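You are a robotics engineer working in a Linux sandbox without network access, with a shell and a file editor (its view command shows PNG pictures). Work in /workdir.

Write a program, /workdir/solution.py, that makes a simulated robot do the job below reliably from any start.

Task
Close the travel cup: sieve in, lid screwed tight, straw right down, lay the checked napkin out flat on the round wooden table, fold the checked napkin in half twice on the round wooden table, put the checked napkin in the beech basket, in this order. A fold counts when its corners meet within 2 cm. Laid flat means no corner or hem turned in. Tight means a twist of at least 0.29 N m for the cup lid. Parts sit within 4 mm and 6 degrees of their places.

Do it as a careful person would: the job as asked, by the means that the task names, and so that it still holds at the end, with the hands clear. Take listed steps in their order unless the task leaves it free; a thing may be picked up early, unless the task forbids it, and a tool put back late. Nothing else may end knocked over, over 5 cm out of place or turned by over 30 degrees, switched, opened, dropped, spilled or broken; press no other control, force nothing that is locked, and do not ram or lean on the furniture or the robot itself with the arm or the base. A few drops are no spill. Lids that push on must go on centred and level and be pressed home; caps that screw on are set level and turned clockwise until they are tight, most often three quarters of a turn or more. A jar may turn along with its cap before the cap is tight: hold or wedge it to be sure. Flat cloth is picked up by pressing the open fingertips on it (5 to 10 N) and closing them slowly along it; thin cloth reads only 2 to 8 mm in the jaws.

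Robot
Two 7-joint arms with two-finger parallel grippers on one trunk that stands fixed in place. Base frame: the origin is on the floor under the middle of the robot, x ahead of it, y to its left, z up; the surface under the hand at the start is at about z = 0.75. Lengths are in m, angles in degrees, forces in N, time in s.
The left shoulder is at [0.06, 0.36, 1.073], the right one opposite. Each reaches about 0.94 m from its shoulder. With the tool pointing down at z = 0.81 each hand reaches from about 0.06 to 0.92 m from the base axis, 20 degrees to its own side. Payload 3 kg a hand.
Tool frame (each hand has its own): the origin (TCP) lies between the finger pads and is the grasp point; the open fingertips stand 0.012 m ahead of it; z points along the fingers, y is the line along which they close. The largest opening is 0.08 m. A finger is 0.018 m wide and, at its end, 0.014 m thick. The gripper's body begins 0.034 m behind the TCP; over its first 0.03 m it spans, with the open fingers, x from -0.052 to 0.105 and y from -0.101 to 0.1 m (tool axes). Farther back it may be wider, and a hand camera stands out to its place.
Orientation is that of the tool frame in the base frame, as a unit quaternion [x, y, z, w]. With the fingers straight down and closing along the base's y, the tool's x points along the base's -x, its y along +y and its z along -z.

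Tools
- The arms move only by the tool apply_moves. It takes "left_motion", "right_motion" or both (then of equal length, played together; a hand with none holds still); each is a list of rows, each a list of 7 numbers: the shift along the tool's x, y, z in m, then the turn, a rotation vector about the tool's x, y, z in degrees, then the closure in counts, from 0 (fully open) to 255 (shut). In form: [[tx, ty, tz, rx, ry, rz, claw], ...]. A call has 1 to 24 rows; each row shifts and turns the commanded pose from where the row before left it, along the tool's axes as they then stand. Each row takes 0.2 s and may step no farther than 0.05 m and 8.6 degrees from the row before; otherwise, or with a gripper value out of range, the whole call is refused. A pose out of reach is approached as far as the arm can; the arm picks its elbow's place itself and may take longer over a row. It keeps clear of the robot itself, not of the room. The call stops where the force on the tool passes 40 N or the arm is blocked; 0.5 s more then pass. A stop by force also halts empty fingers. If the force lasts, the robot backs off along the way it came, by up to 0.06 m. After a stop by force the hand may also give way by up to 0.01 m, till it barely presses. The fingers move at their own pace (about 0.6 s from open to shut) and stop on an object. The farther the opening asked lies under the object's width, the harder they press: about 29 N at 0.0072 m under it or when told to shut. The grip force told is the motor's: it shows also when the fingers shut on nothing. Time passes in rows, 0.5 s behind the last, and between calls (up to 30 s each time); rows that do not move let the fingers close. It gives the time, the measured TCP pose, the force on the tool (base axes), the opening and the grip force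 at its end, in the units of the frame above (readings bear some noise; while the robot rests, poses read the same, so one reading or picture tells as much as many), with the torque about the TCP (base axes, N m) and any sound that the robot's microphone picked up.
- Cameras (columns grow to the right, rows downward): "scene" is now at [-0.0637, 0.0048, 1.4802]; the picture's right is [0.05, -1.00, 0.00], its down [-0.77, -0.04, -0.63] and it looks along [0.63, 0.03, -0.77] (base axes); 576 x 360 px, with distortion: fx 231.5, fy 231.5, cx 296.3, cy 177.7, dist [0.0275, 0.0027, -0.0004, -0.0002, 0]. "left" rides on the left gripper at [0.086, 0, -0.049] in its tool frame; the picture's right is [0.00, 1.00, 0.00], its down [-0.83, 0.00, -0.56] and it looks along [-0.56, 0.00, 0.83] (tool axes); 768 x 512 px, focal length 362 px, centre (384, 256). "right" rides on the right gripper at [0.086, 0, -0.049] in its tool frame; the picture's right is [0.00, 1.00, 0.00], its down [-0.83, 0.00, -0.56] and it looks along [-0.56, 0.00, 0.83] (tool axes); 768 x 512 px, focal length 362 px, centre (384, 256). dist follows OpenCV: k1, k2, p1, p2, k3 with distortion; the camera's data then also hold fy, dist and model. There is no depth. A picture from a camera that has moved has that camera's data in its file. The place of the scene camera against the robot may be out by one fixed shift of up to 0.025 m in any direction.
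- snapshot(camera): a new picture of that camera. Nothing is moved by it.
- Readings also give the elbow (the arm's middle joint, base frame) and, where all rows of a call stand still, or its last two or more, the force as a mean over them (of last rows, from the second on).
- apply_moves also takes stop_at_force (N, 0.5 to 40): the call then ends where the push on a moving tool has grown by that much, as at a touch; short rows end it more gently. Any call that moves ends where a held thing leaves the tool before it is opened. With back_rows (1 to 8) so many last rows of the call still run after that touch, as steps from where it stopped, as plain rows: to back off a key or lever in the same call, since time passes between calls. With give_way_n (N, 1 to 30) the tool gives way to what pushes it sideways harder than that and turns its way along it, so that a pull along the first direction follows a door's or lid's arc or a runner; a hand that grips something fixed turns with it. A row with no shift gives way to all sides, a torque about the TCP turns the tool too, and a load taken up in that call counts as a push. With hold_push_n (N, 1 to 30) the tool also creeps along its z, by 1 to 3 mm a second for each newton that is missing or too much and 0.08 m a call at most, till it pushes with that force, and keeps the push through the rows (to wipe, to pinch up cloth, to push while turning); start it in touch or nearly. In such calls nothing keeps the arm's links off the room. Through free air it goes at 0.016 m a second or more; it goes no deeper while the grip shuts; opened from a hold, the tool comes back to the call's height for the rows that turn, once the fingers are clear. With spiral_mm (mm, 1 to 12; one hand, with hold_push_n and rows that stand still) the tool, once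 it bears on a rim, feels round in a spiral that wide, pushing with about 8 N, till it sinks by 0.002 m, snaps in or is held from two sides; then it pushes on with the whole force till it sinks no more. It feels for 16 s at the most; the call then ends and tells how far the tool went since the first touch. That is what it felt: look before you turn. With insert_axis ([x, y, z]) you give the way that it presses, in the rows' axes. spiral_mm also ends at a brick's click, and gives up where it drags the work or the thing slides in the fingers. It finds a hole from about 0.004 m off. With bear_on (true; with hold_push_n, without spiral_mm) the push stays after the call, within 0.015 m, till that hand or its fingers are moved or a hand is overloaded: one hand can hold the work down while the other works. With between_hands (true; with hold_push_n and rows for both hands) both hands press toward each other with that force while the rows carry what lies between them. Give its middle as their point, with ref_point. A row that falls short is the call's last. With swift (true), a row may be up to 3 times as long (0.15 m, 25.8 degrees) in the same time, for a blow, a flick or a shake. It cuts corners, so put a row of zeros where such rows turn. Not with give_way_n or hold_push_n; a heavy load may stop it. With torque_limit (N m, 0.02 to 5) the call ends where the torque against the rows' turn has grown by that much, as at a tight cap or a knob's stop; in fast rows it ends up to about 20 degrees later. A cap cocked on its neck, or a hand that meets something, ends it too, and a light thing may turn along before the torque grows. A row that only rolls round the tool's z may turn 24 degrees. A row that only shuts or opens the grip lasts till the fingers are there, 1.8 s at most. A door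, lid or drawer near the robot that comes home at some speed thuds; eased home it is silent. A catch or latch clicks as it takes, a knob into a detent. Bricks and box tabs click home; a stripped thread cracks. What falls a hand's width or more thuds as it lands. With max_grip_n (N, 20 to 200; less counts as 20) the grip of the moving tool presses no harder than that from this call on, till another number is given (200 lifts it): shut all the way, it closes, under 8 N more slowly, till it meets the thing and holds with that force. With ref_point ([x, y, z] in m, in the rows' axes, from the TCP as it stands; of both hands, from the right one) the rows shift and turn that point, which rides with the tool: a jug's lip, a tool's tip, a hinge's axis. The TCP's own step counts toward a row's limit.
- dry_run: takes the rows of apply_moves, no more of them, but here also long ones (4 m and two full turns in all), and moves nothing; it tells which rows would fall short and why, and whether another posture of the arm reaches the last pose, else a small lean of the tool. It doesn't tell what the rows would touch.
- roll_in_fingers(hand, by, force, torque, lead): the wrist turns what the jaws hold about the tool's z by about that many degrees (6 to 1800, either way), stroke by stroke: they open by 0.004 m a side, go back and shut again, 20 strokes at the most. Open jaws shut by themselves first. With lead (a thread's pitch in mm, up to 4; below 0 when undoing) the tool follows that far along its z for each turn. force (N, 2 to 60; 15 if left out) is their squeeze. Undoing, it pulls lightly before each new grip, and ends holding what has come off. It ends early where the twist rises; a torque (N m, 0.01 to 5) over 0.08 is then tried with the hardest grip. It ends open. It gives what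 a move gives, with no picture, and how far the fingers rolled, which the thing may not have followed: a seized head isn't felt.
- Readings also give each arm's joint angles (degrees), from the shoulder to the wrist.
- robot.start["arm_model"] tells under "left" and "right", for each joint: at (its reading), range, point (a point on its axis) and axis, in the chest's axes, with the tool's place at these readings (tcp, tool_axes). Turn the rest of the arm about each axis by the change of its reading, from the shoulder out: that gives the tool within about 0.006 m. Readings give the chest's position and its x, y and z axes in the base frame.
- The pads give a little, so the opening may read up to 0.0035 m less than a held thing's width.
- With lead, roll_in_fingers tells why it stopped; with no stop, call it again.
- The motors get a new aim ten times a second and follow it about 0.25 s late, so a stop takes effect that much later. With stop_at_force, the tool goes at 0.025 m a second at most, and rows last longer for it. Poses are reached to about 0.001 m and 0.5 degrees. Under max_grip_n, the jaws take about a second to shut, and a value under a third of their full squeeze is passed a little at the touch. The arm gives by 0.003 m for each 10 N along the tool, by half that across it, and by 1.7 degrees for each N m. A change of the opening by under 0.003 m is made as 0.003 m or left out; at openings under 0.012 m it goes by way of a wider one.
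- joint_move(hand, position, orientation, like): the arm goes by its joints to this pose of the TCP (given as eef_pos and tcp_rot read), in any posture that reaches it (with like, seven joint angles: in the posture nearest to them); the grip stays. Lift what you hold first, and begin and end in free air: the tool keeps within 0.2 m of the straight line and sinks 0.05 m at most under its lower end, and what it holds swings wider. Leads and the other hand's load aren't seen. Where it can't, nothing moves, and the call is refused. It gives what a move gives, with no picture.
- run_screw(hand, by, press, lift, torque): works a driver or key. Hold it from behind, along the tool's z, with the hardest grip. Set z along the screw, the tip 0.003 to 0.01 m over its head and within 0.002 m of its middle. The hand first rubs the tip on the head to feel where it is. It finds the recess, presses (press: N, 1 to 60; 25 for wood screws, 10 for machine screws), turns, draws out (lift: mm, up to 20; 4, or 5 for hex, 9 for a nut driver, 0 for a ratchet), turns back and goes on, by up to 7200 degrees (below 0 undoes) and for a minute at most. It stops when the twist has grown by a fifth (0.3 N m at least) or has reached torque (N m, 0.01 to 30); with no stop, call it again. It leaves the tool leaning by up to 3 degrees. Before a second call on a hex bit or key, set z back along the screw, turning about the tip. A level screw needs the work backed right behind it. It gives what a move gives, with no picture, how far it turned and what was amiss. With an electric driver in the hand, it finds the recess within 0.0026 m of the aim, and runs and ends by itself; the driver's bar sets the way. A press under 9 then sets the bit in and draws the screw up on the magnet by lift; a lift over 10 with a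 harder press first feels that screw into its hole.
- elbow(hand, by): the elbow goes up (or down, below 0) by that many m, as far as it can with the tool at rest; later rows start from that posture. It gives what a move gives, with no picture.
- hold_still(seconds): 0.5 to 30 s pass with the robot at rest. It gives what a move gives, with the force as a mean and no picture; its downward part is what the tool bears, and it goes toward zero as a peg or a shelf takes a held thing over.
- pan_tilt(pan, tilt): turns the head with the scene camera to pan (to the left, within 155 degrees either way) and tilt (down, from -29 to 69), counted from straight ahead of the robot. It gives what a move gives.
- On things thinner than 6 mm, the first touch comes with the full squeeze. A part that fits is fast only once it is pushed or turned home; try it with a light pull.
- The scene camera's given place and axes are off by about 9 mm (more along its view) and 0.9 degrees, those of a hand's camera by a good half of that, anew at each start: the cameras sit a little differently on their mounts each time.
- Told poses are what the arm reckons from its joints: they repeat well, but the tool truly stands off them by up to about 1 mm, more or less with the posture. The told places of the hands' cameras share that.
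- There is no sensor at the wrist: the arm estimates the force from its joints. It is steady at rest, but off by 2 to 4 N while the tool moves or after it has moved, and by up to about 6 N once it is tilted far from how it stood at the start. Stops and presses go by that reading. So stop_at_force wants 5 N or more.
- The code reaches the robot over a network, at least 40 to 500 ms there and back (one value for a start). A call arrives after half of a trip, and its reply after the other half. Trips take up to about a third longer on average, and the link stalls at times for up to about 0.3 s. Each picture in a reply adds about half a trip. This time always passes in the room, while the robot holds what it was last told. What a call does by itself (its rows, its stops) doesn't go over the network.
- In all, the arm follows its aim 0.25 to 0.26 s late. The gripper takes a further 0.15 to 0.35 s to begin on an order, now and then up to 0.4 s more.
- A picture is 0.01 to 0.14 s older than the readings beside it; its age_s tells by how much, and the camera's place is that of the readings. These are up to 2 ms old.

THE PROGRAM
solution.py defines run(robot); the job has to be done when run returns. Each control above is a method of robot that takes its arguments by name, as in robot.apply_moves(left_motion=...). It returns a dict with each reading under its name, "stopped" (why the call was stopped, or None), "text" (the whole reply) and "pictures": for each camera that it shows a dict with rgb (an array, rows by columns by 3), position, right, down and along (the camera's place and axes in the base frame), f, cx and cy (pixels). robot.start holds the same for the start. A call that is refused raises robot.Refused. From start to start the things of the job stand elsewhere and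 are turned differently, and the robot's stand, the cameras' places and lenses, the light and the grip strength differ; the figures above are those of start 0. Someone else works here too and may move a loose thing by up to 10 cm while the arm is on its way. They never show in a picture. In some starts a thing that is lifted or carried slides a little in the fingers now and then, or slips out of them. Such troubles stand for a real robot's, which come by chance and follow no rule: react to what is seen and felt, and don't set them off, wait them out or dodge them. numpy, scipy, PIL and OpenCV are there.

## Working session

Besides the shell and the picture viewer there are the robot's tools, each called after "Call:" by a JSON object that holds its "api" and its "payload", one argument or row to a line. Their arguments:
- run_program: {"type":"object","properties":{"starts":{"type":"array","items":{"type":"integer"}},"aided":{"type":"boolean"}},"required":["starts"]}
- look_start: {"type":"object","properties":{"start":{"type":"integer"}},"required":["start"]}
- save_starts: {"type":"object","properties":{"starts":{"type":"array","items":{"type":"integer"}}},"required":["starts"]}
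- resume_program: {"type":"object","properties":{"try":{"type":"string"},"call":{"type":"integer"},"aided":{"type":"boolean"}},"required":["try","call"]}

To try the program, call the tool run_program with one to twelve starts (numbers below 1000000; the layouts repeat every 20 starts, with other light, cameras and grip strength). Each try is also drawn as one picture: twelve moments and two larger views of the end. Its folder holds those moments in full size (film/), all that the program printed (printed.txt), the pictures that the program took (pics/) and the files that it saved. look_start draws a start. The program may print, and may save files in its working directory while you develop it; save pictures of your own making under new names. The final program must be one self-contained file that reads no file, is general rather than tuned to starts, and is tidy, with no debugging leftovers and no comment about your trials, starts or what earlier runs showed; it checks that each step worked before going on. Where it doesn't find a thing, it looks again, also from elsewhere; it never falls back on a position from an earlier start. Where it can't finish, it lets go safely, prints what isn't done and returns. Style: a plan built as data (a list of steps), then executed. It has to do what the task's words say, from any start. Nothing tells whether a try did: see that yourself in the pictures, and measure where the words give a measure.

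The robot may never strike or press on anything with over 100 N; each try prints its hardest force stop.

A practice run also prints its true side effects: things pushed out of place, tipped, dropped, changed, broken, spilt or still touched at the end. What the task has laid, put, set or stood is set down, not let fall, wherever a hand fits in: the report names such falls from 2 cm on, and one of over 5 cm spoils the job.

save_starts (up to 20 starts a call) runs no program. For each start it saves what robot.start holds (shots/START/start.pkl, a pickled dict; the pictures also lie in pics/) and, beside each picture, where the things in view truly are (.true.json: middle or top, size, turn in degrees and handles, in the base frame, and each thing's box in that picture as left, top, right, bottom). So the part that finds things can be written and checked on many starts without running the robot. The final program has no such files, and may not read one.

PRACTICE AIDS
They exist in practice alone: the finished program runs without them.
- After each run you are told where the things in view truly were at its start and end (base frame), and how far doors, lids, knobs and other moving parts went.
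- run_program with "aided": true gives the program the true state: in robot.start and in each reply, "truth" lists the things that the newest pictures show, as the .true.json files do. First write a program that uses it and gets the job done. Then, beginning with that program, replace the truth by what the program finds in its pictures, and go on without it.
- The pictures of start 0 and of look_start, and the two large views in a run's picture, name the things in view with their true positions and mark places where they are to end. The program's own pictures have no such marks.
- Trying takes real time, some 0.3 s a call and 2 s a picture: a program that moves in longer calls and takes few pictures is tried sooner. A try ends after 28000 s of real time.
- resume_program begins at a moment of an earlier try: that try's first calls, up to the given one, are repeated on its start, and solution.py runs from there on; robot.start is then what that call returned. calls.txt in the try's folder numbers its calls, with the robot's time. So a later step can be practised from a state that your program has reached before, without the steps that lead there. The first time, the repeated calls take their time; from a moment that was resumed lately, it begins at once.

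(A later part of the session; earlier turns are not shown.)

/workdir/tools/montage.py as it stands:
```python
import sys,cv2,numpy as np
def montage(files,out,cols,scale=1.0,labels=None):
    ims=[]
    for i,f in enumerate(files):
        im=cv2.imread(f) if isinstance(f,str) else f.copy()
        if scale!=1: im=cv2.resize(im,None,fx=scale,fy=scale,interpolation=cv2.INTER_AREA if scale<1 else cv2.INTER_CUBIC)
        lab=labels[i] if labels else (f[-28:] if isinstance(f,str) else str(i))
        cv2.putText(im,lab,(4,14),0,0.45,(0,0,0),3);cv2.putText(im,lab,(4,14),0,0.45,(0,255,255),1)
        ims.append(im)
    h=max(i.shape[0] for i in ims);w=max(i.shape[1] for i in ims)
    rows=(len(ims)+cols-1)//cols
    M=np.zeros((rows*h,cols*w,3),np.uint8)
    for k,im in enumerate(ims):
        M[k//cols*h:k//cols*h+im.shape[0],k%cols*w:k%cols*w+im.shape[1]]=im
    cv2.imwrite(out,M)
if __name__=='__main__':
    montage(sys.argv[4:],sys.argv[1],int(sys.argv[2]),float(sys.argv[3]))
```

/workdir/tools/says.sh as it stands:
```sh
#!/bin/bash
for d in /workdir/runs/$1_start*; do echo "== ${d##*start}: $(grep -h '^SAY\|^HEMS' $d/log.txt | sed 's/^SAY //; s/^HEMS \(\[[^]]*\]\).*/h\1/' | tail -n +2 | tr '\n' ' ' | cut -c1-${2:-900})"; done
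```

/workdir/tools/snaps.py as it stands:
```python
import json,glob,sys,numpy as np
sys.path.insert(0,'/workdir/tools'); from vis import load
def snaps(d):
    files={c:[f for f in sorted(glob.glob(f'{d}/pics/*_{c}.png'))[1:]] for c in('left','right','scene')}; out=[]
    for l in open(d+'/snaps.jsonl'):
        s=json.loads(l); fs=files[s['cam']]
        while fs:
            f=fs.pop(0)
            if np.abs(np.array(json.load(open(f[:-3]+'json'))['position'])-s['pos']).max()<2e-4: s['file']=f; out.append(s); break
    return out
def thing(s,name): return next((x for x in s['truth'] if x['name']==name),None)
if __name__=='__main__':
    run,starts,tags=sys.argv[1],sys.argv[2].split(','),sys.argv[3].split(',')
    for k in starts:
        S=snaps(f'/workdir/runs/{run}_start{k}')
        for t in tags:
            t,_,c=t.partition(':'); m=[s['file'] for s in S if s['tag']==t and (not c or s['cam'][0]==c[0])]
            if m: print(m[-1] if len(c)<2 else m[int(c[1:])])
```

Call:
{"api": "run_program", "payload": {
  "starts": [0,1,2,3,4,5,6,8,9,10,14,15],
  "aided": true
}}

```text
start 0: the program ran to its end; ended at 460 s after 250 calls; force stops 0; side effects: none; picture: runs/039_start0/film.png
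truly, at the start (base frame, m): travel cup middle [0.611, -0.141, 0.814], turned -90.0 degrees; pip sieve middle [0.708, -0.143, 0.773], turned -90.0 degrees; drinking straw middle [0.711, -0.056, 0.849], turned -90.0 degrees; cup lid middle [0.611, -0.054, 0.774], turned -90.0 degrees; checked napkin middle [0.548, -0.379, 0.767], its own corners [[0.65, -0.32, 0.752], [0.642, -0.41, 0.751], [0.563, -0.534, 0.751], [0.457, -0.339, 0.752]], 32% lying open; round wooden table top [0.833, -0.381, 0.75], turned -90.0 degrees; beech basket inside top [0.651, -0.656, 0.755], turned -90.0 degrees; cup tray middle [0.656, -0.101, 0.772], turned -90.0 degrees
truly, at the end (base frame, m): travel cup middle [0.612, -0.141, 0.814], turned -92.0 degrees; checked napkin middle [0.526, -0.359, 0.752], its own corners [[0.687, -0.447, 0.751], [0.374, -0.438, 0.752], [0.348, -0.43, 0.751], [0.682, -0.442, 0.751]], 50% lying open; cup tray middle [0.659, -0.102, 0.772], turned -91.0 degrees; beech basket middle [0.651, -0.656, 0.77], turned -90.0 degrees

start 1: the program ran to its end; ended at 583 s after 291 calls; force stops 0; side effects: none; picture: runs/039_start1/film.png
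truly, at the start (base frame, m): travel cup middle [0.661, -0.041, 0.814], turned -90.0 degrees; pip sieve middle [0.758, -0.043, 0.773], turned -90.0 degrees; drinking straw middle [0.761, 0.044, 0.849], turned -90.0 degrees; cup lid middle [0.661, 0.046, 0.774], turned -90.0 degrees; checked napkin middle [0.598, -0.279, 0.767], its own corners [[0.7, -0.22, 0.752], [0.692, -0.31, 0.751], [0.613, -0.434, 0.751], [0.507, -0.239, 0.752]], 32% lying open; round wooden table top [0.883, -0.281, 0.75], turned -90.0 degrees; beech basket inside top [0.701, -0.556, 0.755], turned -90.0 degrees; cup tray middle [0.706, -0.001, 0.772], turned -90.0 degrees
truly, at the end (base frame, m): travel cup middle [0.667, -0.039, 0.814], turned -92.0 degrees; drinking straw middle [0.748, 0.046, 0.877], turned -89.0 degrees; cup lid middle [0.667, -0.039, 0.883], turned 8.0 degrees; checked napkin middle [0.688, -0.562, 0.758], its own corners [[0.617, -0.645, 0.756], [0.616, -0.635, 0.764], [0.617, -0.633, 0.764], [0.616, -0.644, 0.756]], 26% lying open; round wooden table top [0.883, -0.281, 0.75], turned -90.0 degrees; beech basket inside top [0.701, -0.556, 0.755], turned -90.0 degrees; beech basket middle [0.701, -0.556, 0.77], turned -90.0 degrees; cup tray middle [0.712, 0.0, 0.772], turned -91.0 degrees

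start 2: the program ran to its end; ended at 612 s after 330 calls; force stops 2, the hardest at 40 N; side effects: none; picture: runs/039_start2/film.png
truly, at the start (base frame, m): travel cup middle [0.611, -0.141, 0.814], turned -90.0 degrees; pip sieve middle [0.708, -0.143, 0.773], turned -90.0 degrees; drinking straw middle [0.711, -0.056, 0.849], turned -90.0 degrees; cup lid middle [0.611, -0.054, 0.774], turned -90.0 degrees; checked napkin middle [0.548, -0.379, 0.767], its own corners [[0.65, -0.32, 0.752], [0.642, -0.41, 0.751], [0.563, -0.534, 0.751], [0.457, -0.339, 0.752]], 32% lying open; round wooden table top [0.833, -0.381, 0.75], turned -90.0 degrees; beech basket inside top [0.651, -0.656, 0.755], turned -90.0 degrees; cup tray middle [0.656, -0.101, 0.772], turned -90.0 degrees
truly, at the end (base frame, m): travel cup middle [0.611, -0.142, 0.814], turned -92.0 degrees; drinking straw middle [0.61, -0.142, 0.853], turned -90.0 degrees; cup lid middle [0.611, -0.142, 0.883], turned -3.0 degrees; checked napkin middle [0.637, -0.658, 0.757], its own corners [[0.569, -0.748, 0.757], [0.569, -0.741, 0.762], [0.568, -0.738, 0.762], [0.571, -0.746, 0.756]], 26% lying open; round wooden table top [0.833, -0.381, 0.75], turned -90.0 degrees; beech basket inside top [0.651, -0.656, 0.755], turned -90.0 degrees; beech basket middle [0.651, -0.656, 0.77], turned -90.0 degrees; cup tray middle [0.656, -0.101, 0.772], turned -90.0 degrees

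start 3: the program ran to its end; ended at 711 s after 325 calls; force stops 3, the hardest at 40 N; side effects: none; picture: runs/039_start3/film.png
truly, at the start (base frame, m): travel cup middle [0.611, -0.141, 0.814], turned -90.0 degrees; pip sieve middle [0.708, -0.143, 0.773], turned -90.0 degrees; drinking straw middle [0.711, -0.056, 0.849], turned -90.0 degrees; cup lid middle [0.611, -0.054, 0.774], turned -90.0 degrees; checked napkin middle [0.548, -0.379, 0.767], its own corners [[0.65, -0.32, 0.752], [0.642, -0.41, 0.751], [0.563, -0.534, 0.751], [0.457, -0.339, 0.752]], 32% lying open; round wooden table top [0.833, -0.381, 0.75], turned -90.0 degrees; beech basket inside top [0.651, -0.656, 0.755], turned -90.0 degrees; cup tray middle [0.656, -0.101, 0.772], turned -90.0 degrees
truly, at the end (base frame, m): travel cup middle [0.609, -0.142, 0.814], turned -92.0 degrees; drinking straw middle [0.61, -0.142, 0.853], turned -90.0 degrees; cup lid middle [0.609, -0.142, 0.883], turned 7.0 degrees; checked napkin middle [0.637, -0.662, 0.757], its own corners [[0.565, -0.749, 0.757], [0.568, -0.742, 0.766], [0.566, -0.739, 0.765], [0.567, -0.746, 0.756]], 26% lying open; round wooden table top [0.833, -0.381, 0.75], turned -90.0 degrees; beech basket inside top [0.651, -0.656, 0.755], turned -90.0 degrees; beech basket middle [0.651, -0.656, 0.77], turned -90.0 degrees; cup tray middle [0.656, -0.101, 0.772], turned -90.0 degrees

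start 4: the program ran to its end; ended at 807 s after 370 calls; force stops 1, the hardest at 40 N; side effects: none; picture: runs/039_start4/film.png
truly, at the start (base frame, m): travel cup middle [0.611, -0.091, 0.814], turned -90.0 degrees; pip sieve middle [0.708, -0.093, 0.773], turned -90.0 degrees; drinking straw middle [0.711, -0.006, 0.849], turned -90.0 degrees; cup lid middle [0.611, -0.004, 0.774], turned -90.0 degrees; checked napkin middle [0.548, -0.329, 0.767], its own corners [[0.65, -0.27, 0.752], [0.642, -0.36, 0.751], [0.563, -0.484, 0.751], [0.457, -0.289, 0.752]], 32% lying open; round wooden table top [0.833, -0.331, 0.75], turned -90.0 degrees; beech basket inside top [0.651, -0.606, 0.755], turned -90.0 degrees
truly, at the end (base frame, m): travel cup middle [0.613, -0.089, 0.814], turned -91.0 degrees; drinking straw middle [0.711, -0.006, 0.849], turned -90.0 degrees; cup lid middle [0.613, -0.089, 0.883], turned -2.0 degrees; checked napkin middle [0.643, -0.611, 0.757], its own corners [[0.572, -0.694, 0.756], [0.565, -0.692, 0.757], [0.567, -0.687, 0.758], [0.576, -0.69, 0.756]], 27% lying open; round wooden table top [0.833, -0.331, 0.75], turned -90.0 degrees; beech basket inside top [0.651, -0.606, 0.755], turned -90.0 degrees; beech basket middle [0.651, -0.606, 0.77], turned -90.0 degrees; cup tray middle [0.656, -0.051, 0.772], turned -90.0 degrees

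start 5: the program ran to its end; ended at 461 s after 230 calls; force stops 1, the hardest at 40 N; side effects: none; picture: runs/039_start5/film.png
truly, at the start (base frame, m): travel cup middle [0.661, -0.191, 0.814], turned -90.0 degrees; pip sieve middle [0.758, -0.193, 0.773], turned -90.0 degrees; drinking straw middle [0.761, -0.106, 0.849], turned -90.0 degrees; cup lid middle [0.661, -0.104, 0.774], turned -90.0 degrees; checked napkin middle [0.598, -0.429, 0.767], its own corners [[0.7, -0.37, 0.752], [0.692, -0.46, 0.751], [0.613, -0.584, 0.751], [0.507, -0.389, 0.752]], 32% lying open; round wooden table top [0.883, -0.431, 0.75], turned -90.0 degrees; beech basket inside top [0.701, -0.706, 0.755], turned -90.0 degrees
truly, at the end (base frame, m): travel cup middle [0.661, -0.191, 0.814], turned -90.0 degrees; pip sieve middle [0.662, -0.191, 0.869], turned -85.0 degrees; cup lid middle [0.661, -0.104, 0.774], turned -90.0 degrees; checked napkin middle [0.691, -0.716, 0.757], its own corners [[0.616, -0.799, 0.758], [0.615, -0.789, 0.761], [0.617, -0.786, 0.764], [0.616, -0.8, 0.757]], 26% lying open; round wooden table top [0.883, -0.431, 0.75], turned -90.0 degrees; beech basket inside top [0.701, -0.706, 0.755], turned -90.0 degrees; beech basket middle [0.701, -0.706, 0.77], turned -90.0 degrees; cup tray middle [0.706, -0.151, 0.772], turned -90.0 degrees

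start 6: the program ran to its end; ended at 569 s after 274 calls; force stops 0; side effects: none; picture: runs/039_start6/film.png
truly, at the start (base frame, m): travel cup middle [0.611, -0.141, 0.814], turned -90.0 degrees; pip sieve middle [0.708, -0.143, 0.773], turned -90.0 degrees; drinking straw middle [0.711, -0.056, 0.849], turned -90.0 degrees; cup lid middle [0.611, -0.054, 0.774], turned -90.0 degrees; checked napkin middle [0.548, -0.379, 0.767], its own corners [[0.65, -0.32, 0.752], [0.642, -0.41, 0.751], [0.563, -0.534, 0.751], [0.457, -0.339, 0.752]], 32% lying open; round wooden table top [0.833, -0.381, 0.75], turned -90.0 degrees; beech basket inside top [0.651, -0.656, 0.755], turned -90.0 degrees; cup tray middle [0.656, -0.101, 0.772], turned -90.0 degrees
truly, at the end (base frame, m): travel cup middle [0.611, -0.14, 0.814], turned -90.0 degrees; drinking straw middle [0.611, -0.14, 0.853], turned -90.0 degrees; cup lid middle [0.611, -0.14, 0.883], turned 14.0 degrees; checked napkin middle [0.642, -0.663, 0.757], its own corners [[0.573, -0.746, 0.757], [0.565, -0.743, 0.757], [0.57, -0.74, 0.758], [0.575, -0.744, 0.756]], 26% lying open; round wooden table top [0.833, -0.381, 0.75], turned -90.0 degrees; beech basket inside top [0.651, -0.656, 0.755], turned -90.0 degrees; beech basket middle [0.651, -0.656, 0.77], turned -90.0 degrees; cup tray middle [0.656, -0.101, 0.772], turned -90.0 degrees

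start 8: the program ran to its end; ended at 620 s after 272 calls; force stops 5, the hardest at 56 N; side effects: none; picture: runs/039_start8/film.png
truly, at the start (base frame, m): travel cup middle [0.611, -0.141, 0.814], turned -90.0 degrees; pip sieve middle [0.708, -0.143, 0.773], turned -90.0 degrees; drinking straw middle [0.711, -0.056, 0.849], turned -90.0 degrees; cup lid middle [0.611, -0.054, 0.774], turned -90.0 degrees; checked napkin middle [0.548, -0.379, 0.767], its own corners [[0.65, -0.32, 0.752], [0.642, -0.41, 0.751], [0.563, -0.534, 0.751], [0.457, -0.339, 0.752]], 32% lying open; round wooden table top [0.833, -0.381, 0.75], turned -90.0 degrees; beech basket inside top [0.651, -0.656, 0.755], turned -90.0 degrees; cup tray middle [0.656, -0.101, 0.772], turned -90.0 degrees
truly, at the end (base frame, m): travel cup middle [0.611, -0.141, 0.814], turned -90.0 degrees; pip sieve middle [0.61, -0.141, 0.869], turned -62.0 degrees; drinking straw middle [0.711, -0.056, 0.849], turned -90.0 degrees; cup lid middle [0.66, -0.071, 0.774], turned -94.0 degrees; checked napkin middle [0.64, -0.663, 0.757], its own corners [[0.572, -0.748, 0.756], [0.565, -0.74, 0.759], [0.564, -0.729, 0.759], [0.574, -0.749, 0.756]], 26% lying open; round wooden table top [0.833, -0.381, 0.75], turned -90.0 degrees; beech basket inside top [0.651, -0.656, 0.755], turned -90.0 degrees; beech basket middle [0.651, -0.656, 0.77], turned -90.0 degrees; cup tray middle [0.656, -0.101, 0.772], turned -90.0 degrees

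start 9: the program ran to its end; ended at 621 s after 283 calls; force stops 0; side effects: none; picture: runs/039_start9/film.png
truly, at the start (base frame, m): travel cup middle [0.661, -0.091, 0.814], turned -90.0 degrees; pip sieve middle [0.758, -0.093, 0.773], turned -90.0 degrees; drinking straw middle [0.761, -0.006, 0.849], turned -90.0 degrees; cup lid middle [0.661, -0.004, 0.774], turned -90.0 degrees; checked napkin middle [0.598, -0.329, 0.767], its own corners [[0.7, -0.27, 0.752], [0.692, -0.36, 0.751], [0.613, -0.484, 0.751], [0.507, -0.289, 0.752]], 32% lying open; round wooden table top [0.883, -0.331, 0.75], turned -90.0 degrees; beech basket inside top [0.701, -0.606, 0.755], turned -90.0 degrees
truly, at the end (base frame, m): travel cup middle [0.661, -0.092, 0.814], turned -90.0 degrees; drinking straw middle [0.661, -0.092, 0.853], turned -90.0 degrees; cup lid middle [0.661, -0.092, 0.883], turned 7.0 degrees; checked napkin middle [0.685, -0.615, 0.758], its own corners [[0.612, -0.704, 0.759], [0.617, -0.696, 0.764], [0.617, -0.69, 0.762], [0.612, -0.699, 0.757]], 26% lying open; round wooden table top [0.883, -0.331, 0.75], turned -90.0 degrees; beech basket inside top [0.701, -0.606, 0.755], turned -90.0 degrees; beech basket middle [0.701, -0.606, 0.77], turned -90.0 degrees; cup tray middle [0.706, -0.051, 0.772], turned -90.0 degrees

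start 10: the program ran to its end; ended at 459 s after 245 calls; force stops 9, the hardest at 40 N; side effects: none; picture: runs/039_start10/film.png
truly, at the start (base frame, m): travel cup middle [0.511, -0.041, 0.814], turned -90.0 degrees; pip sieve middle [0.608, -0.043, 0.773], turned -90.0 degrees; drinking straw middle [0.611, 0.044, 0.849], turned -90.0 degrees; cup lid middle [0.511, 0.046, 0.774], turned -90.0 degrees; checked napkin middle [0.448, -0.279, 0.767], its own corners [[0.55, -0.22, 0.752], [0.542, -0.31, 0.751], [0.463, -0.434, 0.751], [0.357, -0.239, 0.752]], 32% lying open; round wooden table top [0.733, -0.281, 0.75], turned -90.0 degrees; beech basket inside top [0.551, -0.556, 0.755], turned -90.0 degrees; cup tray middle [0.556, -0.001, 0.772], turned -90.0 degrees
truly, at the end (base frame, m): travel cup middle [0.511, -0.042, 0.814], turned -90.0 degrees; cup lid middle [0.511, -0.042, 0.883], turned 8.0 degrees; checked napkin middle [0.515, -0.314, 0.751], its own corners [[0.678, -0.398, 0.751], [0.349, -0.386, 0.753], [0.357, -0.393, 0.751], [0.678, -0.393, 0.751]], 51% lying open; beech basket middle [0.551, -0.556, 0.77], turned -90.0 degrees; cup tray middle [0.556, -0.001, 0.772], turned -90.0 degrees

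start 14: the program ran to its end; ended at 724 s after 312 calls; force stops 2, the hardest at 40 N; side effects: none; picture: runs/039_start14/film.png
truly, at the start (base frame, m): travel cup middle [0.611, -0.141, 0.814], turned -90.0 degrees; pip sieve middle [0.708, -0.143, 0.773], turned -90.0 degrees; drinking straw middle [0.711, -0.056, 0.849], turned -90.0 degrees; cup lid middle [0.611, -0.054, 0.774], turned -90.0 degrees; checked napkin middle [0.548, -0.379, 0.767], its own corners [[0.65, -0.32, 0.752], [0.642, -0.41, 0.751], [0.563, -0.534, 0.751], [0.457, -0.339, 0.752]], 32% lying open; round wooden table top [0.833, -0.381, 0.75], turned -90.0 degrees; beech basket inside top [0.651, -0.656, 0.755], turned -90.0 degrees; cup tray middle [0.656, -0.101, 0.772], turned -90.0 degrees
truly, at the end (base frame, m): travel cup middle [0.612, -0.139, 0.814], turned -89.0 degrees; drinking straw middle [0.611, -0.14, 0.853], turned -90.0 degrees; cup lid middle [0.612, -0.139, 0.883], turned 7.0 degrees; checked napkin middle [0.648, -0.66, 0.758], its own corners [[0.562, -0.729, 0.757], [0.583, -0.74, 0.759], [0.573, -0.73, 0.762], [0.563, -0.732, 0.756]], 27% lying open; round wooden table top [0.833, -0.381, 0.75], turned -90.0 degrees; beech basket inside top [0.651, -0.656, 0.755], turned -90.0 degrees; beech basket middle [0.651, -0.656, 0.77], turned -90.0 degrees; cup tray middle [0.656, -0.101, 0.772], turned -90.0 degrees

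start 15: the program ran to its end; ended at 742 s after 354 calls; force stops 0; side effects: none; picture: runs/039_start15/film.png
truly, at the start (base frame, m): travel cup middle [0.711, -0.141, 0.814], turned -90.0 degrees; pip sieve middle [0.808, -0.143, 0.773], turned -90.0 degrees; drinking straw middle [0.811, -0.056, 0.849], turned -90.0 degrees; cup lid middle [0.711, -0.054, 0.774], turned -90.0 degrees; checked napkin middle [0.648, -0.379, 0.767], its own corners [[0.75, -0.32, 0.752], [0.742, -0.41, 0.751], [0.663, -0.534, 0.751], [0.557, -0.339, 0.752]], 32% lying open; round wooden table top [0.933, -0.381, 0.75], turned -90.0 degrees; beech basket inside top [0.751, -0.656, 0.755], turned -90.0 degrees; cup tray middle [0.756, -0.101, 0.772], turned -90.0 degrees; blue striped towel middle [0.505, 0.299, 0.619], its own corners [[0.395, 0.35, 0.601], [0.428, 0.234, 0.601], [0.59, 0.3, 0.638], [0.619, 0.356, 0.603]], 25% lying open
truly, at the end (base frame, m): travel cup middle [0.725, -0.135, 0.814], turned -93.0 degrees; cup lid middle [0.725, -0.135, 0.883], turned -3.0 degrees; checked napkin middle [0.743, -0.657, 0.758], its own corners [[0.673, -0.736, 0.757], [0.664, -0.736, 0.758], [0.667, -0.731, 0.764], [0.675, -0.732, 0.756]], 27% lying open; round wooden table top [0.933, -0.381, 0.75], turned -90.0 degrees; beech basket inside top [0.751, -0.656, 0.755], turned -90.0 degrees; beech basket middle [0.751, -0.656, 0.77], turned -90.0 degrees; cup tray middle [0.771, -0.098, 0.772], turned -91.0 degrees
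```

```bash
cd /workdir; tools/says.sh 039 | cut -c1-900
```

```text
== 0: twist 0.51 Could not put the straw right down: the straw's tip is not to be seen Could not put the straw right down: the straw's tip is not to be seen Could not put the straw right down: the straw's tip is not to be seen undone 1 t 274 FLAT 0.99 [554,-364] h[0,1] h[0,8] h[0,1] h[0,8] F1 [[-8,-4],[-3,-7]] Could not fold the napkin twice: the fingers get no hold on the cloth undone 2 t 460 
== 1: twist 0.55 Could not put the straw right down: the straw's tip is not to be seen Could not put the straw right down: the straw has moved Could not put the straw right down: the straw has moved undone 1 t 241 FLAT 0.98 [554,-369] h[1,1] h[3,9] h[1,2] h[2,10] F1 [[-5,-8],[-6,-9]] h[12,5] h[12,4] F2 14 [7,-4,0],[-1,-6,4],[-6,-4,5] 0.763 [623,-417] h[12,4] IN 14 [1,-1,0],[0,9,8],[1,11,8] 0.769 [566,-744] undone 0 t 583 
== 10: twist 0.51 undone 0 t 263 FLAT 0.98 [553,-369] h[1,0] h[16,2] h[1,0] h[17,2] h[1,0] h[18,2] h[1,0] h[17,2] F1 [[-5,-1],[13,-1]] Could not fold the napkin twice: the fingers get no hold on the cloth undone 2 t 459 
== 14: twist 0.72 undone 0 t 275 FLAT 0.97 [556,-370] FLAT 0.97 [558,-370] h[-1,2] h[-5,5] h[-1,2] h[-5,5] F1 [[-8,2],[20,0]] h[12,11] h[13,11] F2 26 [-2,-7,0],[15,13,2],[5,3,2] 0.769 [609,-419] h[9,12] IN 24 [-1,3,1],[20,-8,3],[10,2,6] 0.779 [563,-732] undone 0 t 723 
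== 15: Could not put the sieve in: the sieve has moved twist 0.68 undone 0 t 343 FLAT 0.98 [545,-368] h[2,2] h[3,12] h[2,1] h[2,13] F1 [[-4,-9],[-4,-10]] h[5,3] h[5,3] F2 19 [9,-4,0],[6,-18,1],[6,-14,3] 0.767 [538,-391] h[5,6] IN 12 [-2,-4,1],[-11,-4,2],[-8,1,8] 0.773 [575,-732] undone 0 t 741 
== 2: Could not set the lid on: the lid has moved Could not set the lid on: the lid has moved twist 0.76 undone 0 t 295 FLAT 0.99 [554,-367] h[1,2] h[2,8] h[1,2] h[1,8] F1 [[-8,-6],[-4,-8]] h[7,3] h[7,3] F2 9 [5,-6,0],[0,-8,3],[-2,-7,4] 0.763 [610,-397] h[10,3] IN 11 [-2,-2,1],[-2,5,6],[-3,8,6] 0.768 [571,-746] undone 0 t 612 
== 3: twist 0.54 undone 0 t 283 FLAT 0.98 [553,-369] FLAT 0.99 [555,-370] h[0,1] h[0,8] h[0,1] h[0,8] F1 [[-6,-5],[-3,-9]] h[8,2] h[8,1] F2 10 [5,-4,1],[1,-3,8],[-3,-5,7] 0.762 [600,-413] h[9,2] IN 13 [-2,-3,1],[1,4,10],[-1,7,9] 0.768 [567,-746] undone 0 t 710 
== 4: Could not find the things: it does not look right twist 0.52 Could not put the straw right down: the straw's tip is not to be seen Could not put the straw right down: the straw's tip is not to be seen Could not put the straw right down: the straw's tip is not to be seen undone 1 t 443 FLAT 0.97 [556,-369] h[1,2] h[3,5] h[0,1] h[3,6] F1 [[-9,-8],[-4,-4]] h[6,5] h[7,5] F2 21 [6,-8,0],[6,-20,1],[3,-15,2] 0.767 [612,-429] h[8,3] IN 11 [-4,-4,0],[-11,-2,1],[-9,3,2] 0.768 [576,-740] undone 0 t 806 
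== 5: Could not put the sieve in: the sieve does not go onto the cup Could not set the lid on: the lid has moved Could not set the lid on: the lid has moved Could not set the lid on: the lid has moved undone 3 t 134 FLAT 0.98 [542,-365] h[1,1] h[2,2] h[1,1] h[2,2] F1 [[-5,-2],[-5,-4]] h[11,4] h[11,4] F2 11 [2,-3,1],[-6,-5,3],[-9,-2,4] 0.763 [572,-352] h[14,6] IN 16 [0,1,1],[-1,11,4],[1,14,7] 0.77 [566,-750] undone 0 t 461 
== 6: Could not put the sieve in: the sieve has moved twist 0.54 undone 0 t 242 FLAT 0.97 [555,-369] h[1,1] h[2,9] h[1,2] h[2,8] F1 [[-6,-8],[-3,-8]] h[5,5] h[5,5] F2 15 [5,-6,0],[4,-14,1],[4,-8,2] 0.767 [592,-434] h[6,6] IN 10 [-2,-2,1],[-10,1,1],[-5,4,2] 0.768 [575,-744] undone 0 t 568 
== 8: Could not put the sieve in: a move was stopped: stopped in row 4 (right hand): the held thing left the tool Could not set the lid on: the lid has moved Could not set the lid on: a move was stopped: stopped in row 7 (right hand): the force on the tool passed its limit at 56 N (the readings are from after the stop) Could not set the lid on: a move was stopped: stopped in row 7 (right hand): the force on the tool passed its limit at 43 N (the readings are from after the stop) undone 3 t 145 FLAT 0.98 [554,-370] FLAT 0.97 [558,-369] h[9,2] h[0,16] h[9,-2] h[0,17] h[9,2] h[-1,17] h[9,2] h[-1,17] F1 [[8,-13],[-4,-17]] CHECK SAYS NO h[20,2] h[20,2] h[20,1] h[19,1] F2 22 [2,-4,0],[-4,-14,7],[-14,-17,4] 0.766 [668,-417] h[19,1] IN 23 [-2,1,0],[-9,9,3],[-10,20,3] 0.772 [574,-749] undone 0 t 619 
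== 9: twist 0.54 undone 0 t 255 FLAT 0.96 [556,-371] CHECK SAYS NO h[0,1] h[0,10] h[0,1] h[-1,9] F1 [[-6,-8],[-5,-9]] h[10,14] h[10,3] h[10,2] F2 9 [3,-7,1],[1,-4,6],[-3,-2,6] 0.762 [600,-439] h[12,9] IN 15 [0,-5,2],[5,3,7],[5,9,5] 0.778 [562,-749] undone 0 t 621 
```

```bash
cd /workdir; sed -n '/STEP put the straw/,/undone/p' runs/039_start0/log.txt | cut -c1-230 | head -60; cat tools/pics.py; cat src/c_things.py
```

```text
STEP put the straw right down 125
#126 t210 travel<hover<pick r[711,-56,985] F[0,-2,0] T0.02 w0.0398 g0 q[11,36,19,81,-12,64,-59] 
#127 PIC right hover<pick<insert_straw cup[610,-141,814] sieve[610,-141,869] straw[711,-56,849] lid[610,-141,883]
#128 t211 travel<pick<insert_straw r[710,-56,969] F[-1,-1,0] T-0.04 w0.0398 g0 q[11,37,19,82,-12,63,-59] 
#129 PIC right expect<pick<insert_straw cup[610,-141,814] sieve[610,-141,869] straw[711,-56,849] lid[610,-141,883]
#130 t214 pick<insert_straw<_run_code r[709,-56,925] F[-1,-1,0] T0.08 w0.0398 g0 q[11,40,18,84,-13,58,-58] 
#131 PIC right expect<pick<insert_straw cup[610,-141,814] sieve[610,-141,869] straw[711,-56,849] lid[610,-141,883]
#132 t216 pick<insert_straw<_run_code r[709,-56,925] F[-1,-1,0] T0.08 w0.0074 g23 q[11,40,18,84,-13,58,-58] 
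#133 t218 pick<insert_straw<_run_code r[710,-56,971] F[-1,1,0] T-0.15 w0.0074 g23 q[11,37,19,82,-12,63,-59] 
#134 t220 insert_straw<_run_code<_run_module_as_main r[662,-97,1098] F[-1,-1,-1] T0.05 w0.0074 g23 q[6,19,21,90,-7,72,-63] 
#135 t221 aim_straw<insert_straw<_run_code l[470,-118,935] F[1,0,-2] T-0.17 w0.08 g0 q[-52,-68,106,122,-98,25,-3] r[608,-142,1098] F[0,-1,-1] T-0.03 w0.0074 g23 q[2,6,20,107,-2,67,-67] 
#136 PIC left straw_tip<aim_straw<insert_straw cup[610,-141,814] sieve[610,-141,869] straw[609,-142,1021] lid[610,-141,883]
#137 PIC right straw_tip<aim_straw<insert_straw cup[610,-141,814] sieve[610,-141,869] straw[609,-142,1021] lid[610,-141,883]
Traceback (most recent call last):
  File "solution.py", line 1914, in do
    try: step.do()
         ~~~~~~~^^
  File "solution.py", line 1157, in insert_straw
    hang = self.aim_straw(hang, gap)
  File "solution.py", line 1137, in aim_straw
    tip = self.straw_tip(arms.place("right") - hang)
  File "solution.py", line 1126, in straw_tip
    raise Failed("the straw's tip is not to be seen")
<run_path>.Failed: the straw's tip is not to be seen

SAY Could not put the straw right down: the straw's tip is not to be seen
#138 t224 let_go<_run_code<_run_module_as_main r[710,-56,975] F[0,0,0] T0.04 w0.0074 g23 q[11,37,19,82,-12,64,-59] 
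#139 t227 let_go<_run_code<_run_module_as_main r[710,-56,926] F[-1,-2,6] T0.13 w0.0074 g23 q[11,40,18,84,-14,58,-58] 
#140 t230 let_go<_run_code<_run_module_as_main r[710,-56,977] F[-1,0,0] T-0.09 w0.08 g0 q[11,37,19,82,-12,64,-59] 
STEP put the straw right down 140
#141 t232 travel<hover<pick r[710,-56,983] F[0,0,1] T-0.09 w0.0393 g0 q[10,36,19,81,-12,64,-59] 
#142 PIC right hover<pick<insert_straw cup[610,-141,814] sieve[610,-141,869] straw[714,-58,849]t2 lid[610,-141,883]
#143 t233 travel<pick<insert_straw r[717,-59,968] F[1,-1,0] T-0.02 w0.0393 g0 q[11,38,19,80,-13,64,-59] 
#144 PIC right expect<pick<insert_straw cup[610,-141,814] sieve[610,-141,869] straw[714,-58,849]t2 lid[610,-141,883]
#145 t236 pick<insert_straw<_run_code r[717,-58,924] F[-1,-1,1] T0.16 w0.0393 g0 q[11,41,18,82,-14,59,-58] 
#146 PIC right expect<pick<insert_straw cup[610,-141,814] sieve[610,-141,869] straw[714,-58,849]t2 lid[610,-141,883]
#147 t239 pick<insert_straw<_run_code r[716,-58,925] F[-2,-1,1] T0.13 w0.0076 g22 q[11,41,18,82,-13,59,-59] 
#148 t240 pick<insert_straw<_run_code r[717,-58,969] F[-1,0,1] T-0.08 w0.0076 g21 q[11,38,19,80,-13,64,-59] 
#149 t242 insert_straw<_run_code<_run_module_as_main r[664,-100,1098] F[-2,0,2] T-0.1 w0.0076 g21 q[6,20,21,89,-7,72,-63] 
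#150 t244 aim_straw<insert_straw<_run_code l[470,-117,935] F[1,-1,-2] T0.06 w0.08 g0 q[-52,-68,106,122,-98,25,-3] r[609,-142,1096] F[-1,-2,-2] T-0.01 w0.0076 g22 q[2,7,21,107,-2,67,-67] 
#151 PIC left straw_tip<aim_straw<insert_straw cup[612,-141,814] sieve[612,-141,869] straw[608,-141,1021]t1 lid[612,-141,883]
#152 PIC right straw_tip<aim_straw<insert_straw cup[612,-141,814] sieve[612,-141,869] straw[608,-141,1021]t1 lid[612,-141,883]
Traceback (most recent call last):
  File "solution.py", line 1914, in do
    try: step.do()
         ~~~~~~~^^
  File "solution.py", line 1157, in insert_straw
    hang = self.aim_straw(hang, gap)
  File "solution.py", line 1137, in aim_straw
    tip = self.straw_tip(arms.place("right") - hang)
  File "solution.py", line 1126, in straw_tip
    raise Failed("the straw's tip is not to be seen")
<run_path>.Failed: the straw's tip is not to be seen

SAY Could not put the straw right down: the straw's tip is not to be seen
#153 t246 let_go<_run_code<_run_module_as_main r[717,-57,977] F[-2,0,2] T0.03 w0.0076 g22 q[10,38,19,79,-13,65,-59] 
#154 t249 let_go<_run_code<_run_module_as_main r[717,-58,924] F[-2,-1,6] T0.17 w0.0076 g21 q[11,41,18,82,-14,59,-58] 
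#155 t252 let_go<_run_code<_run_module_as_main r[716,-59,977] F[0,0,0] T-0.07 w0.08 g0 q[10,38,19,80,-13,65,-59] 
STEP put the straw right down 155
#156 t254 travel<hover<pick r[717,-58,984] F[-1,0,1] T-0.11 w0.0449 g0 q[10,38,19,79,-13,66,-59] 
import sys,subprocess; sys.path.insert(0,'/workdir/tools')
from snaps import snaps
# pics.py RUN cols scale start:call,call ...
run,cols,scale=sys.argv[1:4]; fs=[]
for a in sys.argv[4:]:
    k,c=a.split(':'); S=snaps(f'/workdir/runs/{run}_start{k}')
    for x in c.split(','):
        if x.isdigit(): fs+=[s['file'] for s in S if s['call']==int(x)]
        else:
            t,_,i=x.partition('@'); m=[s['file'] for s in S if t in s['tag']]
            fs+=m if not i else [m[int(i)]] if -len(m)<=int(i)<len(m) else []
subprocess.run(['python3','/workdir/tools/montage.py','/workdir/tmp/m.png',cols,scale]+fs)

# ---------------------------------------------------------------- the rigid things

TRAY_FLOOR = TABLE + 0.004
TABLE_RADIUS = 0.505
CUP_HEIGHT, SIEVE_HEIGHT, LID_SKIRT, LID_HEIGHT, STRAW_LENGTH = 0.120, 0.039, 0.030, 0.040, 0.190

# The pose of a thing is that of the middle of its rim or top.
SHAPES = {
    "cup": Shape(circles((0.0237, 0.0)), dark),
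    "sieve": Shape(circles((0.0193, 0.0)), dark),
    "lid": Shape(circles((0.0305, 0.0), (0.0305, -LID_SKIRT)), yellow, 0.02),
    "straw": Shape(circles((0.0027, 0.0), count=24), dark, 0.03, 0.0004, 60),
    "straw shaft": Shape(circles((0.004, 0.0), (0.004, -0.05), count=24), orange),
    "straw tip": Shape(circles((0.004, 0.0), (0.004, 0.025), count=24), orange),
    "tray": Shape(np.vstack([rectangle(0.202, 0.182, 0.01), rectangle(0.198, 0.178, 0.01) - 0.011 * UP]),
                  grey, 0.03, 0.002),
    "basket": Shape(np.vstack([rectangle(0.232, 0.232, 0.02), rectangle(0.227, 0.227, 0.02) - 0.038 * UP]),
                    pale, 0.015, 0.002),
    "table": Shape(circles((TABLE_RADIUS, 0.0), count=240), light, 0.02, 0.004, 900),
}
STANDING = {"cup": TRAY_FLOOR + CUP_HEIGHT, "sieve": TRAY_FLOOR + SIEVE_HEIGHT, "lid": TRAY_FLOOR + LID_SKIRT,
            "straw": TRAY_FLOOR + STRAW_LENGTH, "tray": TABLE + 0.011, "basket": TABLE + 0.038, "table": TABLE}
TURNS = {"tray": range(-90, 90, 3), "basket": range(-45, 45, 3)}


def straw_end(views, places, inward):
    """Which of these places is an end of the straw, if it runs from there in the given directions."""
    votes = 0
    for view, run in itertools.product(views, np.r_[-0.022:-0.005:0.004, 0.002:0.03:0.005, 0.03:0.14:0.015]):
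        pixels = view.pixels(places + run * inward)
        votes = votes + np.sign(run) * view.shows(pixels) * np.clip(view.read(orange, pixels), 0, 0.1)
    return places[np.unravel_index(votes.argmax(), votes.shape)]


def find(views, name, near, reach, z=None):
    """The fit of a thing that stands upright within `reach` of a place, with its top at z."""
    shape, centre = SHAPES[name], at(near, STANDING[name] if z is None else z)
    if name == "straw":
        centre, reach = straw_end(views, grid(centre, reach, 0.002), -UP), 0.016
    pose = match(views, shape, centre, reach, TURNS.get(name, (0,)))
    reaches = (3, 2) if name == "straw" else (8, 4, 2)
    return fit(views, shape, pose, [0.005, 0.005, 0, 0, 0, 3 * (name in TURNS)], reaches)


def trace(views, name, place, tilt=0.0):
    """The fit of a thing that should be close to a place; its size in the pictures tells its distance."""
    return fit(views, SHAPES[name], np.r_[place, 0, 0, 0], [0.003, 0.003, 0.004, tilt, tilt, 0], (16, 8, 4, 2))


def blob(view, colour, level, z):
    """Where the biggest patch of a colour lies within the arms' reach, if there is one."""
    ground = grid(at((0.6, 0.0), z), 0.7, 0.005)
    pixels = view.pixels(ground)
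    patch = view.shows(pixels) & (view.read(colour, pixels) > level) & (length(ground[..., :2]) < 1.0)
    labels, count = ndimage.label(ndimage.binary_dilation(patch, iterations=3))
    sizes = ndimage.sum(patch, labels, range(1, count + 1))
    return ground[patch & (labels == 1 + sizes.argmax())].mean(0) if count and sizes.max() > 20 else None
```

```bash
cd /workdir; cat src/b_vision.py
```

```text
# ---------------------------------------------------------------- pictures

# The middles of the open fingers' pads in the tool's axes, and the right one's outline in pixel rows and columns.
PAD_PLACES = np.array([[-0.0005, -0.044, 0.0027], [-0.0005, 0.044, 0.0027]])
PAD_OUTLINE = np.array([[-46, -23], [-46, 20], [14, 53], [52, 23], [52, -10], [-3, -31], [-25, -32]])


class View:
    """A picture with its camera.

    `mount` is the camera's shift and turn from where it is said to be; `fingers` are convex bodies in front of it.
    """

    def __init__(self, picture, mount=np.zeros(6), fingers=()):
        self.picture, self.fingers = picture, list(fingers)
        self.rgb = np.asarray(picture["rgb"])
        self.f, self.middle = picture["f"], np.array([picture["cx"], picture["cy"]]) - 0.5
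        told = np.stack([picture["right"], picture["down"], picture["along"]], 1)
        self.position = picture["position"] + told @ mount[:3]
        self.axes = told @ Rotation.from_rotvec(mount[3:]).as_matrix()
        self.shades = {}

    def pixels(self, points):
        local = (points - self.position) @ self.axes
        return self.middle + self.f * local[..., :2] / np.maximum(local[..., 2:], 0.01)

    def rays(self, pixels):
        flat = (pixels - self.middle) / self.f
        return normed(np.concatenate([flat, np.ones_like(flat[..., :1])], -1) @ self.axes.T)

    def points(self, pixels, z):
        """Where the rays of these pixels pass the height z."""
        rays = self.rays(pixels)
        return self.position + rays * (z - self.position[2]) / np.minimum(rays[..., 2:], -0.01)

    def shows(self, pixels, others=()):
        """Which pixels lie in the picture and are hidden neither by the fingers nor by the other convex bodies."""
        clear = np.zeros(self.rgb.shape[:2], np.uint8)
        clear[3:-3, 3:-3] = 1
        for body in self.fingers + list(others):
            if ((body - self.position) @ self.axes[:, 2] > 0.01).all():
                cv2.fillConvexPoly(clear, cv2.convexHull(self.pixels(body).astype(np.int32)), 0)
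        columns, rows = np.moveaxis(np.clip(np.rint(pixels), 0, np.array(clear.shape[::-1]) - 1).astype(int), -1, 0)
        return clear[rows, columns] > 0

    def shade(self, colour):
        if colour not in self.shades:
            smooth = cv2.GaussianBlur(np.float32(self.rgb), (0, 0), 0.7)
            self.shades[colour] = colour(*np.moveaxis(smooth + 6, 2, 0))
        return self.shades[colour]

    def read(self, colour, pixels):
        pixels = pixels.astype(np.float32)
        return cv2.remap(self.shade(colour), pixels[..., 0], pixels[..., 1], cv2.INTER_LINEAR,
                         borderMode=cv2.BORDER_REPLICATE)


def dark(r, g, b):
    return -0.4 * np.log(r + g + b)


def light(r, g, b):
    return -dark(r, g, b)


def teal(r, g, b):
    return (np.minimum(g, 1.1 * b) - r - np.abs(g - b)) / (r + g + b)


def yellow(r, g, b):
    return (2 * np.minimum(r, g) - b - np.maximum(r, g)) / (r + g + b)


def orange(r, g, b):
    return (np.min([r - g, g - 0.6 * b, 2.5 * r - 3.5 * g], 0) - b) / (r + g + b)


def grey(r, g, b):
    return (np.minimum(b, g) - np.maximum(r, g)) / (r + g + b)


def green(r, g, b):
    return (g - np.maximum(r, b)) / (r + g + b)


def pale(r, g, b):
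    return (2 * g - r - b) / (r + g + b)


def unwooden(r, g, b):
    return 0.7 * (g - r) / (r + g + b)


def grid(centre, reach, step):
    """A level square of points round the centre; rows run along x and columns along y."""
    marks = np.arange(-reach, reach + step / 2, step)
    return centre + np.stack(np.meshgrid(marks, marks, [0.0], indexing="ij"), -1)[:, :, 0]


def feature_tracks(views):
    """Features that several views share, as (view number, track number, pixel) arrays."""
    sift = cv2.SIFT_create(2500, contrastThreshold=0.008, edgeThreshold=20)
    pixels, looks = [], []
    for view in views:
        keys, described = sift.detectAndCompute(view.rgb.mean(2).astype(np.uint8), None)
        pixels.append(np.array([key.pt for key in keys]) - 0.25)
        looks.append(np.sqrt(described / described.sum(1, keepdims=True)))
    first = np.cumsum([0] + [len(p) for p in pixels])
    links = []
    for i, j in itertools.combinations(range(len(views)), 2):
        pairs = np.array([(best.queryIdx, best.trainIdx) for best, other in cv2.BFMatcher().knnMatch(
            looks[i], looks[j], k=2) if best.distance < 0.8 * other.distance], int).reshape(-1, 2)
        a, b = pixels[i][pairs[:, 0]], pixels[j][pairs[:, 1]]
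        p, q, base = views[i].rays(a), views[j].rays(b), views[j].position - views[i].position
        n, m = np.cross(base, p), np.cross(base, q)
        coplanar = np.abs((n * q).sum(1)) < 0.05 * np.hypot(length(n), length(m))
        ahead = (n * np.cross(p, q)).sum(1) > 0
        links.append(pairs[coplanar & ahead & (length(a - b) > 5)] + [first[i], first[j]])
    links = np.vstack(links)
    track = connected_components(coo_matrix((np.ones(len(links)), links.T), (first[-1],) * 2), directed=False)[1]
    seen_in = np.repeat(np.arange(len(views)), np.diff(first))
    members = np.bincount(track)
    distinct = np.bincount(np.unique(track * len(views) + seen_in) // len(views))
    keep = ((members >= 2) & (members == distinct))[track]
    return seen_in[keep], np.unique(track[keep], return_inverse=True)[1], np.vstack(pixels)[keep]


def nearest_points(origins, rays, group):
    """For each group of rays, the point that lies nearest to them all."""
    across = np.eye(3) - rays[:, :, None] * rays[:, None, :]
    sums = np.zeros((group.max() + 1, 3, 3)) + 1e-9 * np.eye(3)
    pulls = np.zeros((group.max() + 1, 3))
    np.add.at(sums, group, across)
    np.add.at(pulls, group, np.einsum("nij,nj->ni", across, origins))
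    return np.linalg.solve(sums, pulls[..., None])[..., 0]


def edge_slopes(shade, contrast):
    """The direction in which a shade falls at each cell, cut short where it falls only a little."""
    slopes = np.array(np.gradient(cv2.GaussianBlur(shade, (0, 0), 1.0)))
    return -slopes / (np.hypot(*slopes) + contrast / 3)


def best_outline(slopes, outlines):
    """Which of the convex outlines, given in cells about their middle, lies best on edges, and at which cell."""
    size, best = int(max(length(outline).max() for outline in outlines)) + 2, (-np.inf, 0, None)
    for index, outline in enumerate(outlines):
        rim, normals = hull(outline, outline, 8 * size)
        score = 0
        for axis in (0, 1):
            kernel = np.zeros((2 * size + 1,) * 2, np.float32)
            np.add.at(kernel, tuple(np.rint(rim).astype(int).T + size), normals[:, axis] / len(rim))
            score = score + cv2.filter2D(np.float32(slopes[axis]), -1, kernel, borderType=cv2.BORDER_CONSTANT)
        if score.max() > best[0]:
            best = (score.max(), index, np.unravel_index(score.argmax(), score.shape))
    return best[1:]


def pad_pixels(views, pads):
    """Where the pads of the open fingers show in a hand camera's pictures."""
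    still = View(dict(views[0].picture, rgb=np.median([view.rgb for view in views], 0)))
    slopes, found = edge_slopes(still.shade(dark), 0.03), []
    for column, row in still.pixels(pads).astype(int):
        outline = PAD_OUTLINE * (1, np.sign(column - still.middle[0]))
        window = slopes[:, row - 120:, column - 140:column + 140]
        _, cell = best_outline(window, [scale * outline for scale in np.arange(0.76, 1.3, 0.02)])
        found.append((column - 140 + cell[1], row - 120 + cell[0]))
    return np.array(found)


def calibrate(views, pads):
    """The mount of a hand camera that makes its views of the room agree, and how many features bear it out.

    `pads` are the places of the hand's finger pads at the first view.
    """
    seen_in, track, pixels = feature_tracks(views)
    origins = np.array([view.position for view in views])[seen_in]
    axes = np.array([view.axes for view in views])[seen_in]
    flat = (pixels - views[0].middle) / views[0].f
    local, pads_seen = normed(np.c_[flat, np.ones(len(flat))]), pad_pixels(views, pads)

    def misses(mount, keep):
        origin = origins[keep] + axes[keep] @ mount[:3]
        turned = axes[keep] @ Rotation.from_rotvec(mount[3:]).as_matrix()
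        points = nearest_points(origin, np.einsum("nij,nj->ni", turned, local[keep]), track[keep])
        seen = np.einsum("nji,nj->ni", turned, points[track[keep]] - origin)
        return views[0].f * (seen[:, :2] / seen[:, 2:] - flat[keep])

    def near_misses(mount):
        return np.r_[(View(views[0].picture, mount).pixels(pads) - pads_seen).ravel(), mount / likely]

    likely = np.repeat([0.005, 0.01], 3)
    mount = least_squares(near_misses, np.zeros(6), x_scale=likely).x
    for gate in (20, 4, 2):
        worst = np.zeros(track.max() + 1)
        np.maximum.at(worst, track, length(misses(mount, track >= 0)))
        keep = worst[track] < gate
        mount = least_squares(lambda x: np.r_[misses(x, keep).ravel(), np.tile(near_misses(x), 100) / 10], mount,
                              loss="cauchy", f_scale=gate / 4, x_scale=likely, max_nfev=15).x
    return mount, keep.sum()


Shape = namedtuple("Shape", "points colour contrast step samples", defaults=(0.03, 0.001, 160))
Fit = namedtuple("Fit", "pose support")


def match(views, shape, centre, reach, turns=(0,)):
    """The pose near `centre`, at its height, where the shape's outline agrees best with the views' edges."""
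    ground = grid(centre, reach + length(shape.points[:, :2]).max(), shape.step)
    slopes, cover = 0, 0.7
    for view in views:
        pixels = view.pixels(ground)
        shown = view.shows(pixels)
        slopes, cover = slopes + shown * edge_slopes(view.read(shape.colour, pixels), shape.contrast), cover + shown
    outlines = [placed(shape.points, [0, 0, 0, 0, 0, turn])[:, :2] / shape.step for turn in turns]
    index, cell = best_outline(slopes / cover, outlines)
    return np.r_[ground[cell], 0, 0, turns[index]]


def outline_edges(view, shape, pose, reach):
    """Body points on the shape's outline in a view, their normals, the edges found there and their strength."""
    below = placed(shape.points, pose) - view.position
    body, outward = hull(shape.points, below[:, :2] / np.maximum(-below[:, 2:], 0.005), shape.samples)
    points = placed(body, pose)
    pixels = view.pixels(points)
    along = view.pixels(points + 1e-4 * outward @ [[0, 1, 0], [-1, 0, 0]]) - pixels
    normals = normed(along @ [[0, 1], [-1, 0]])
    offsets = np.arange(-reach - 1, reach + 1.1, 0.25)
    profile = view.read(shape.colour, pixels[:, None] + offsets[:, None] * normals[:, None])
    fall = ndimage.gaussian_filter1d(profile[:, :-8] - profile[:, 8:], 2, axis=1)
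    peak = (fall * np.exp(-0.5 * (offsets[4:-4] / reach) ** 2)).argmax(1)
    strength = fall[np.arange(len(peak)), peak] / shape.contrast
    shown = view.shows(pixels)
    return body[shown], normals[shown], (pixels + offsets[4:-4][peak, None] * normals)[shown], strength[shown]


def fit(views, shape, pose, slack, reaches=(8, 4, 2)):
    """Draw the shape's outline onto the views' edges; `slack` is how far each number of the pose may be off.

    The support is, for each view, the share of its visible outline that lies on a clear edge.
    """
    guess, slack = np.array(pose, float), np.array(slack, float)
    change = np.zeros(6)

    def misses(change, edges):
        return [((view.pixels(placed(body, guess + slack * change)) - found) * normals).sum(1)
                for view, (body, normals, found, _) in zip(views, edges)]

    for reach in reaches:
        edges = [outline_edges(view, shape, guess + slack * change, reach) for view in views]
        clear = np.concatenate([edge[3] > 1 for edge in edges])
        change = least_squares(lambda x: np.r_[np.concatenate(misses(x, edges))[clear] / reach * 4, x],
                               change, loss="cauchy", max_nfev=12).x
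    support = [np.sum((np.abs(miss) < 1.2) & (edge[3] > 1)) / max(len(miss), 40)
               for miss, edge in zip(misses(change, edges), edges)]
    return Fit(guess + slack * change, np.array(support))
```

```bash
cd /workdir; python3 tools/pics.py 039 4 0.6 0:136,137 1:straw_tip@0,straw_tip@1 4:straw_tip@0,straw_tip@1 6:straw_tip@0,straw_tip@1
```

```text
(no output)
```

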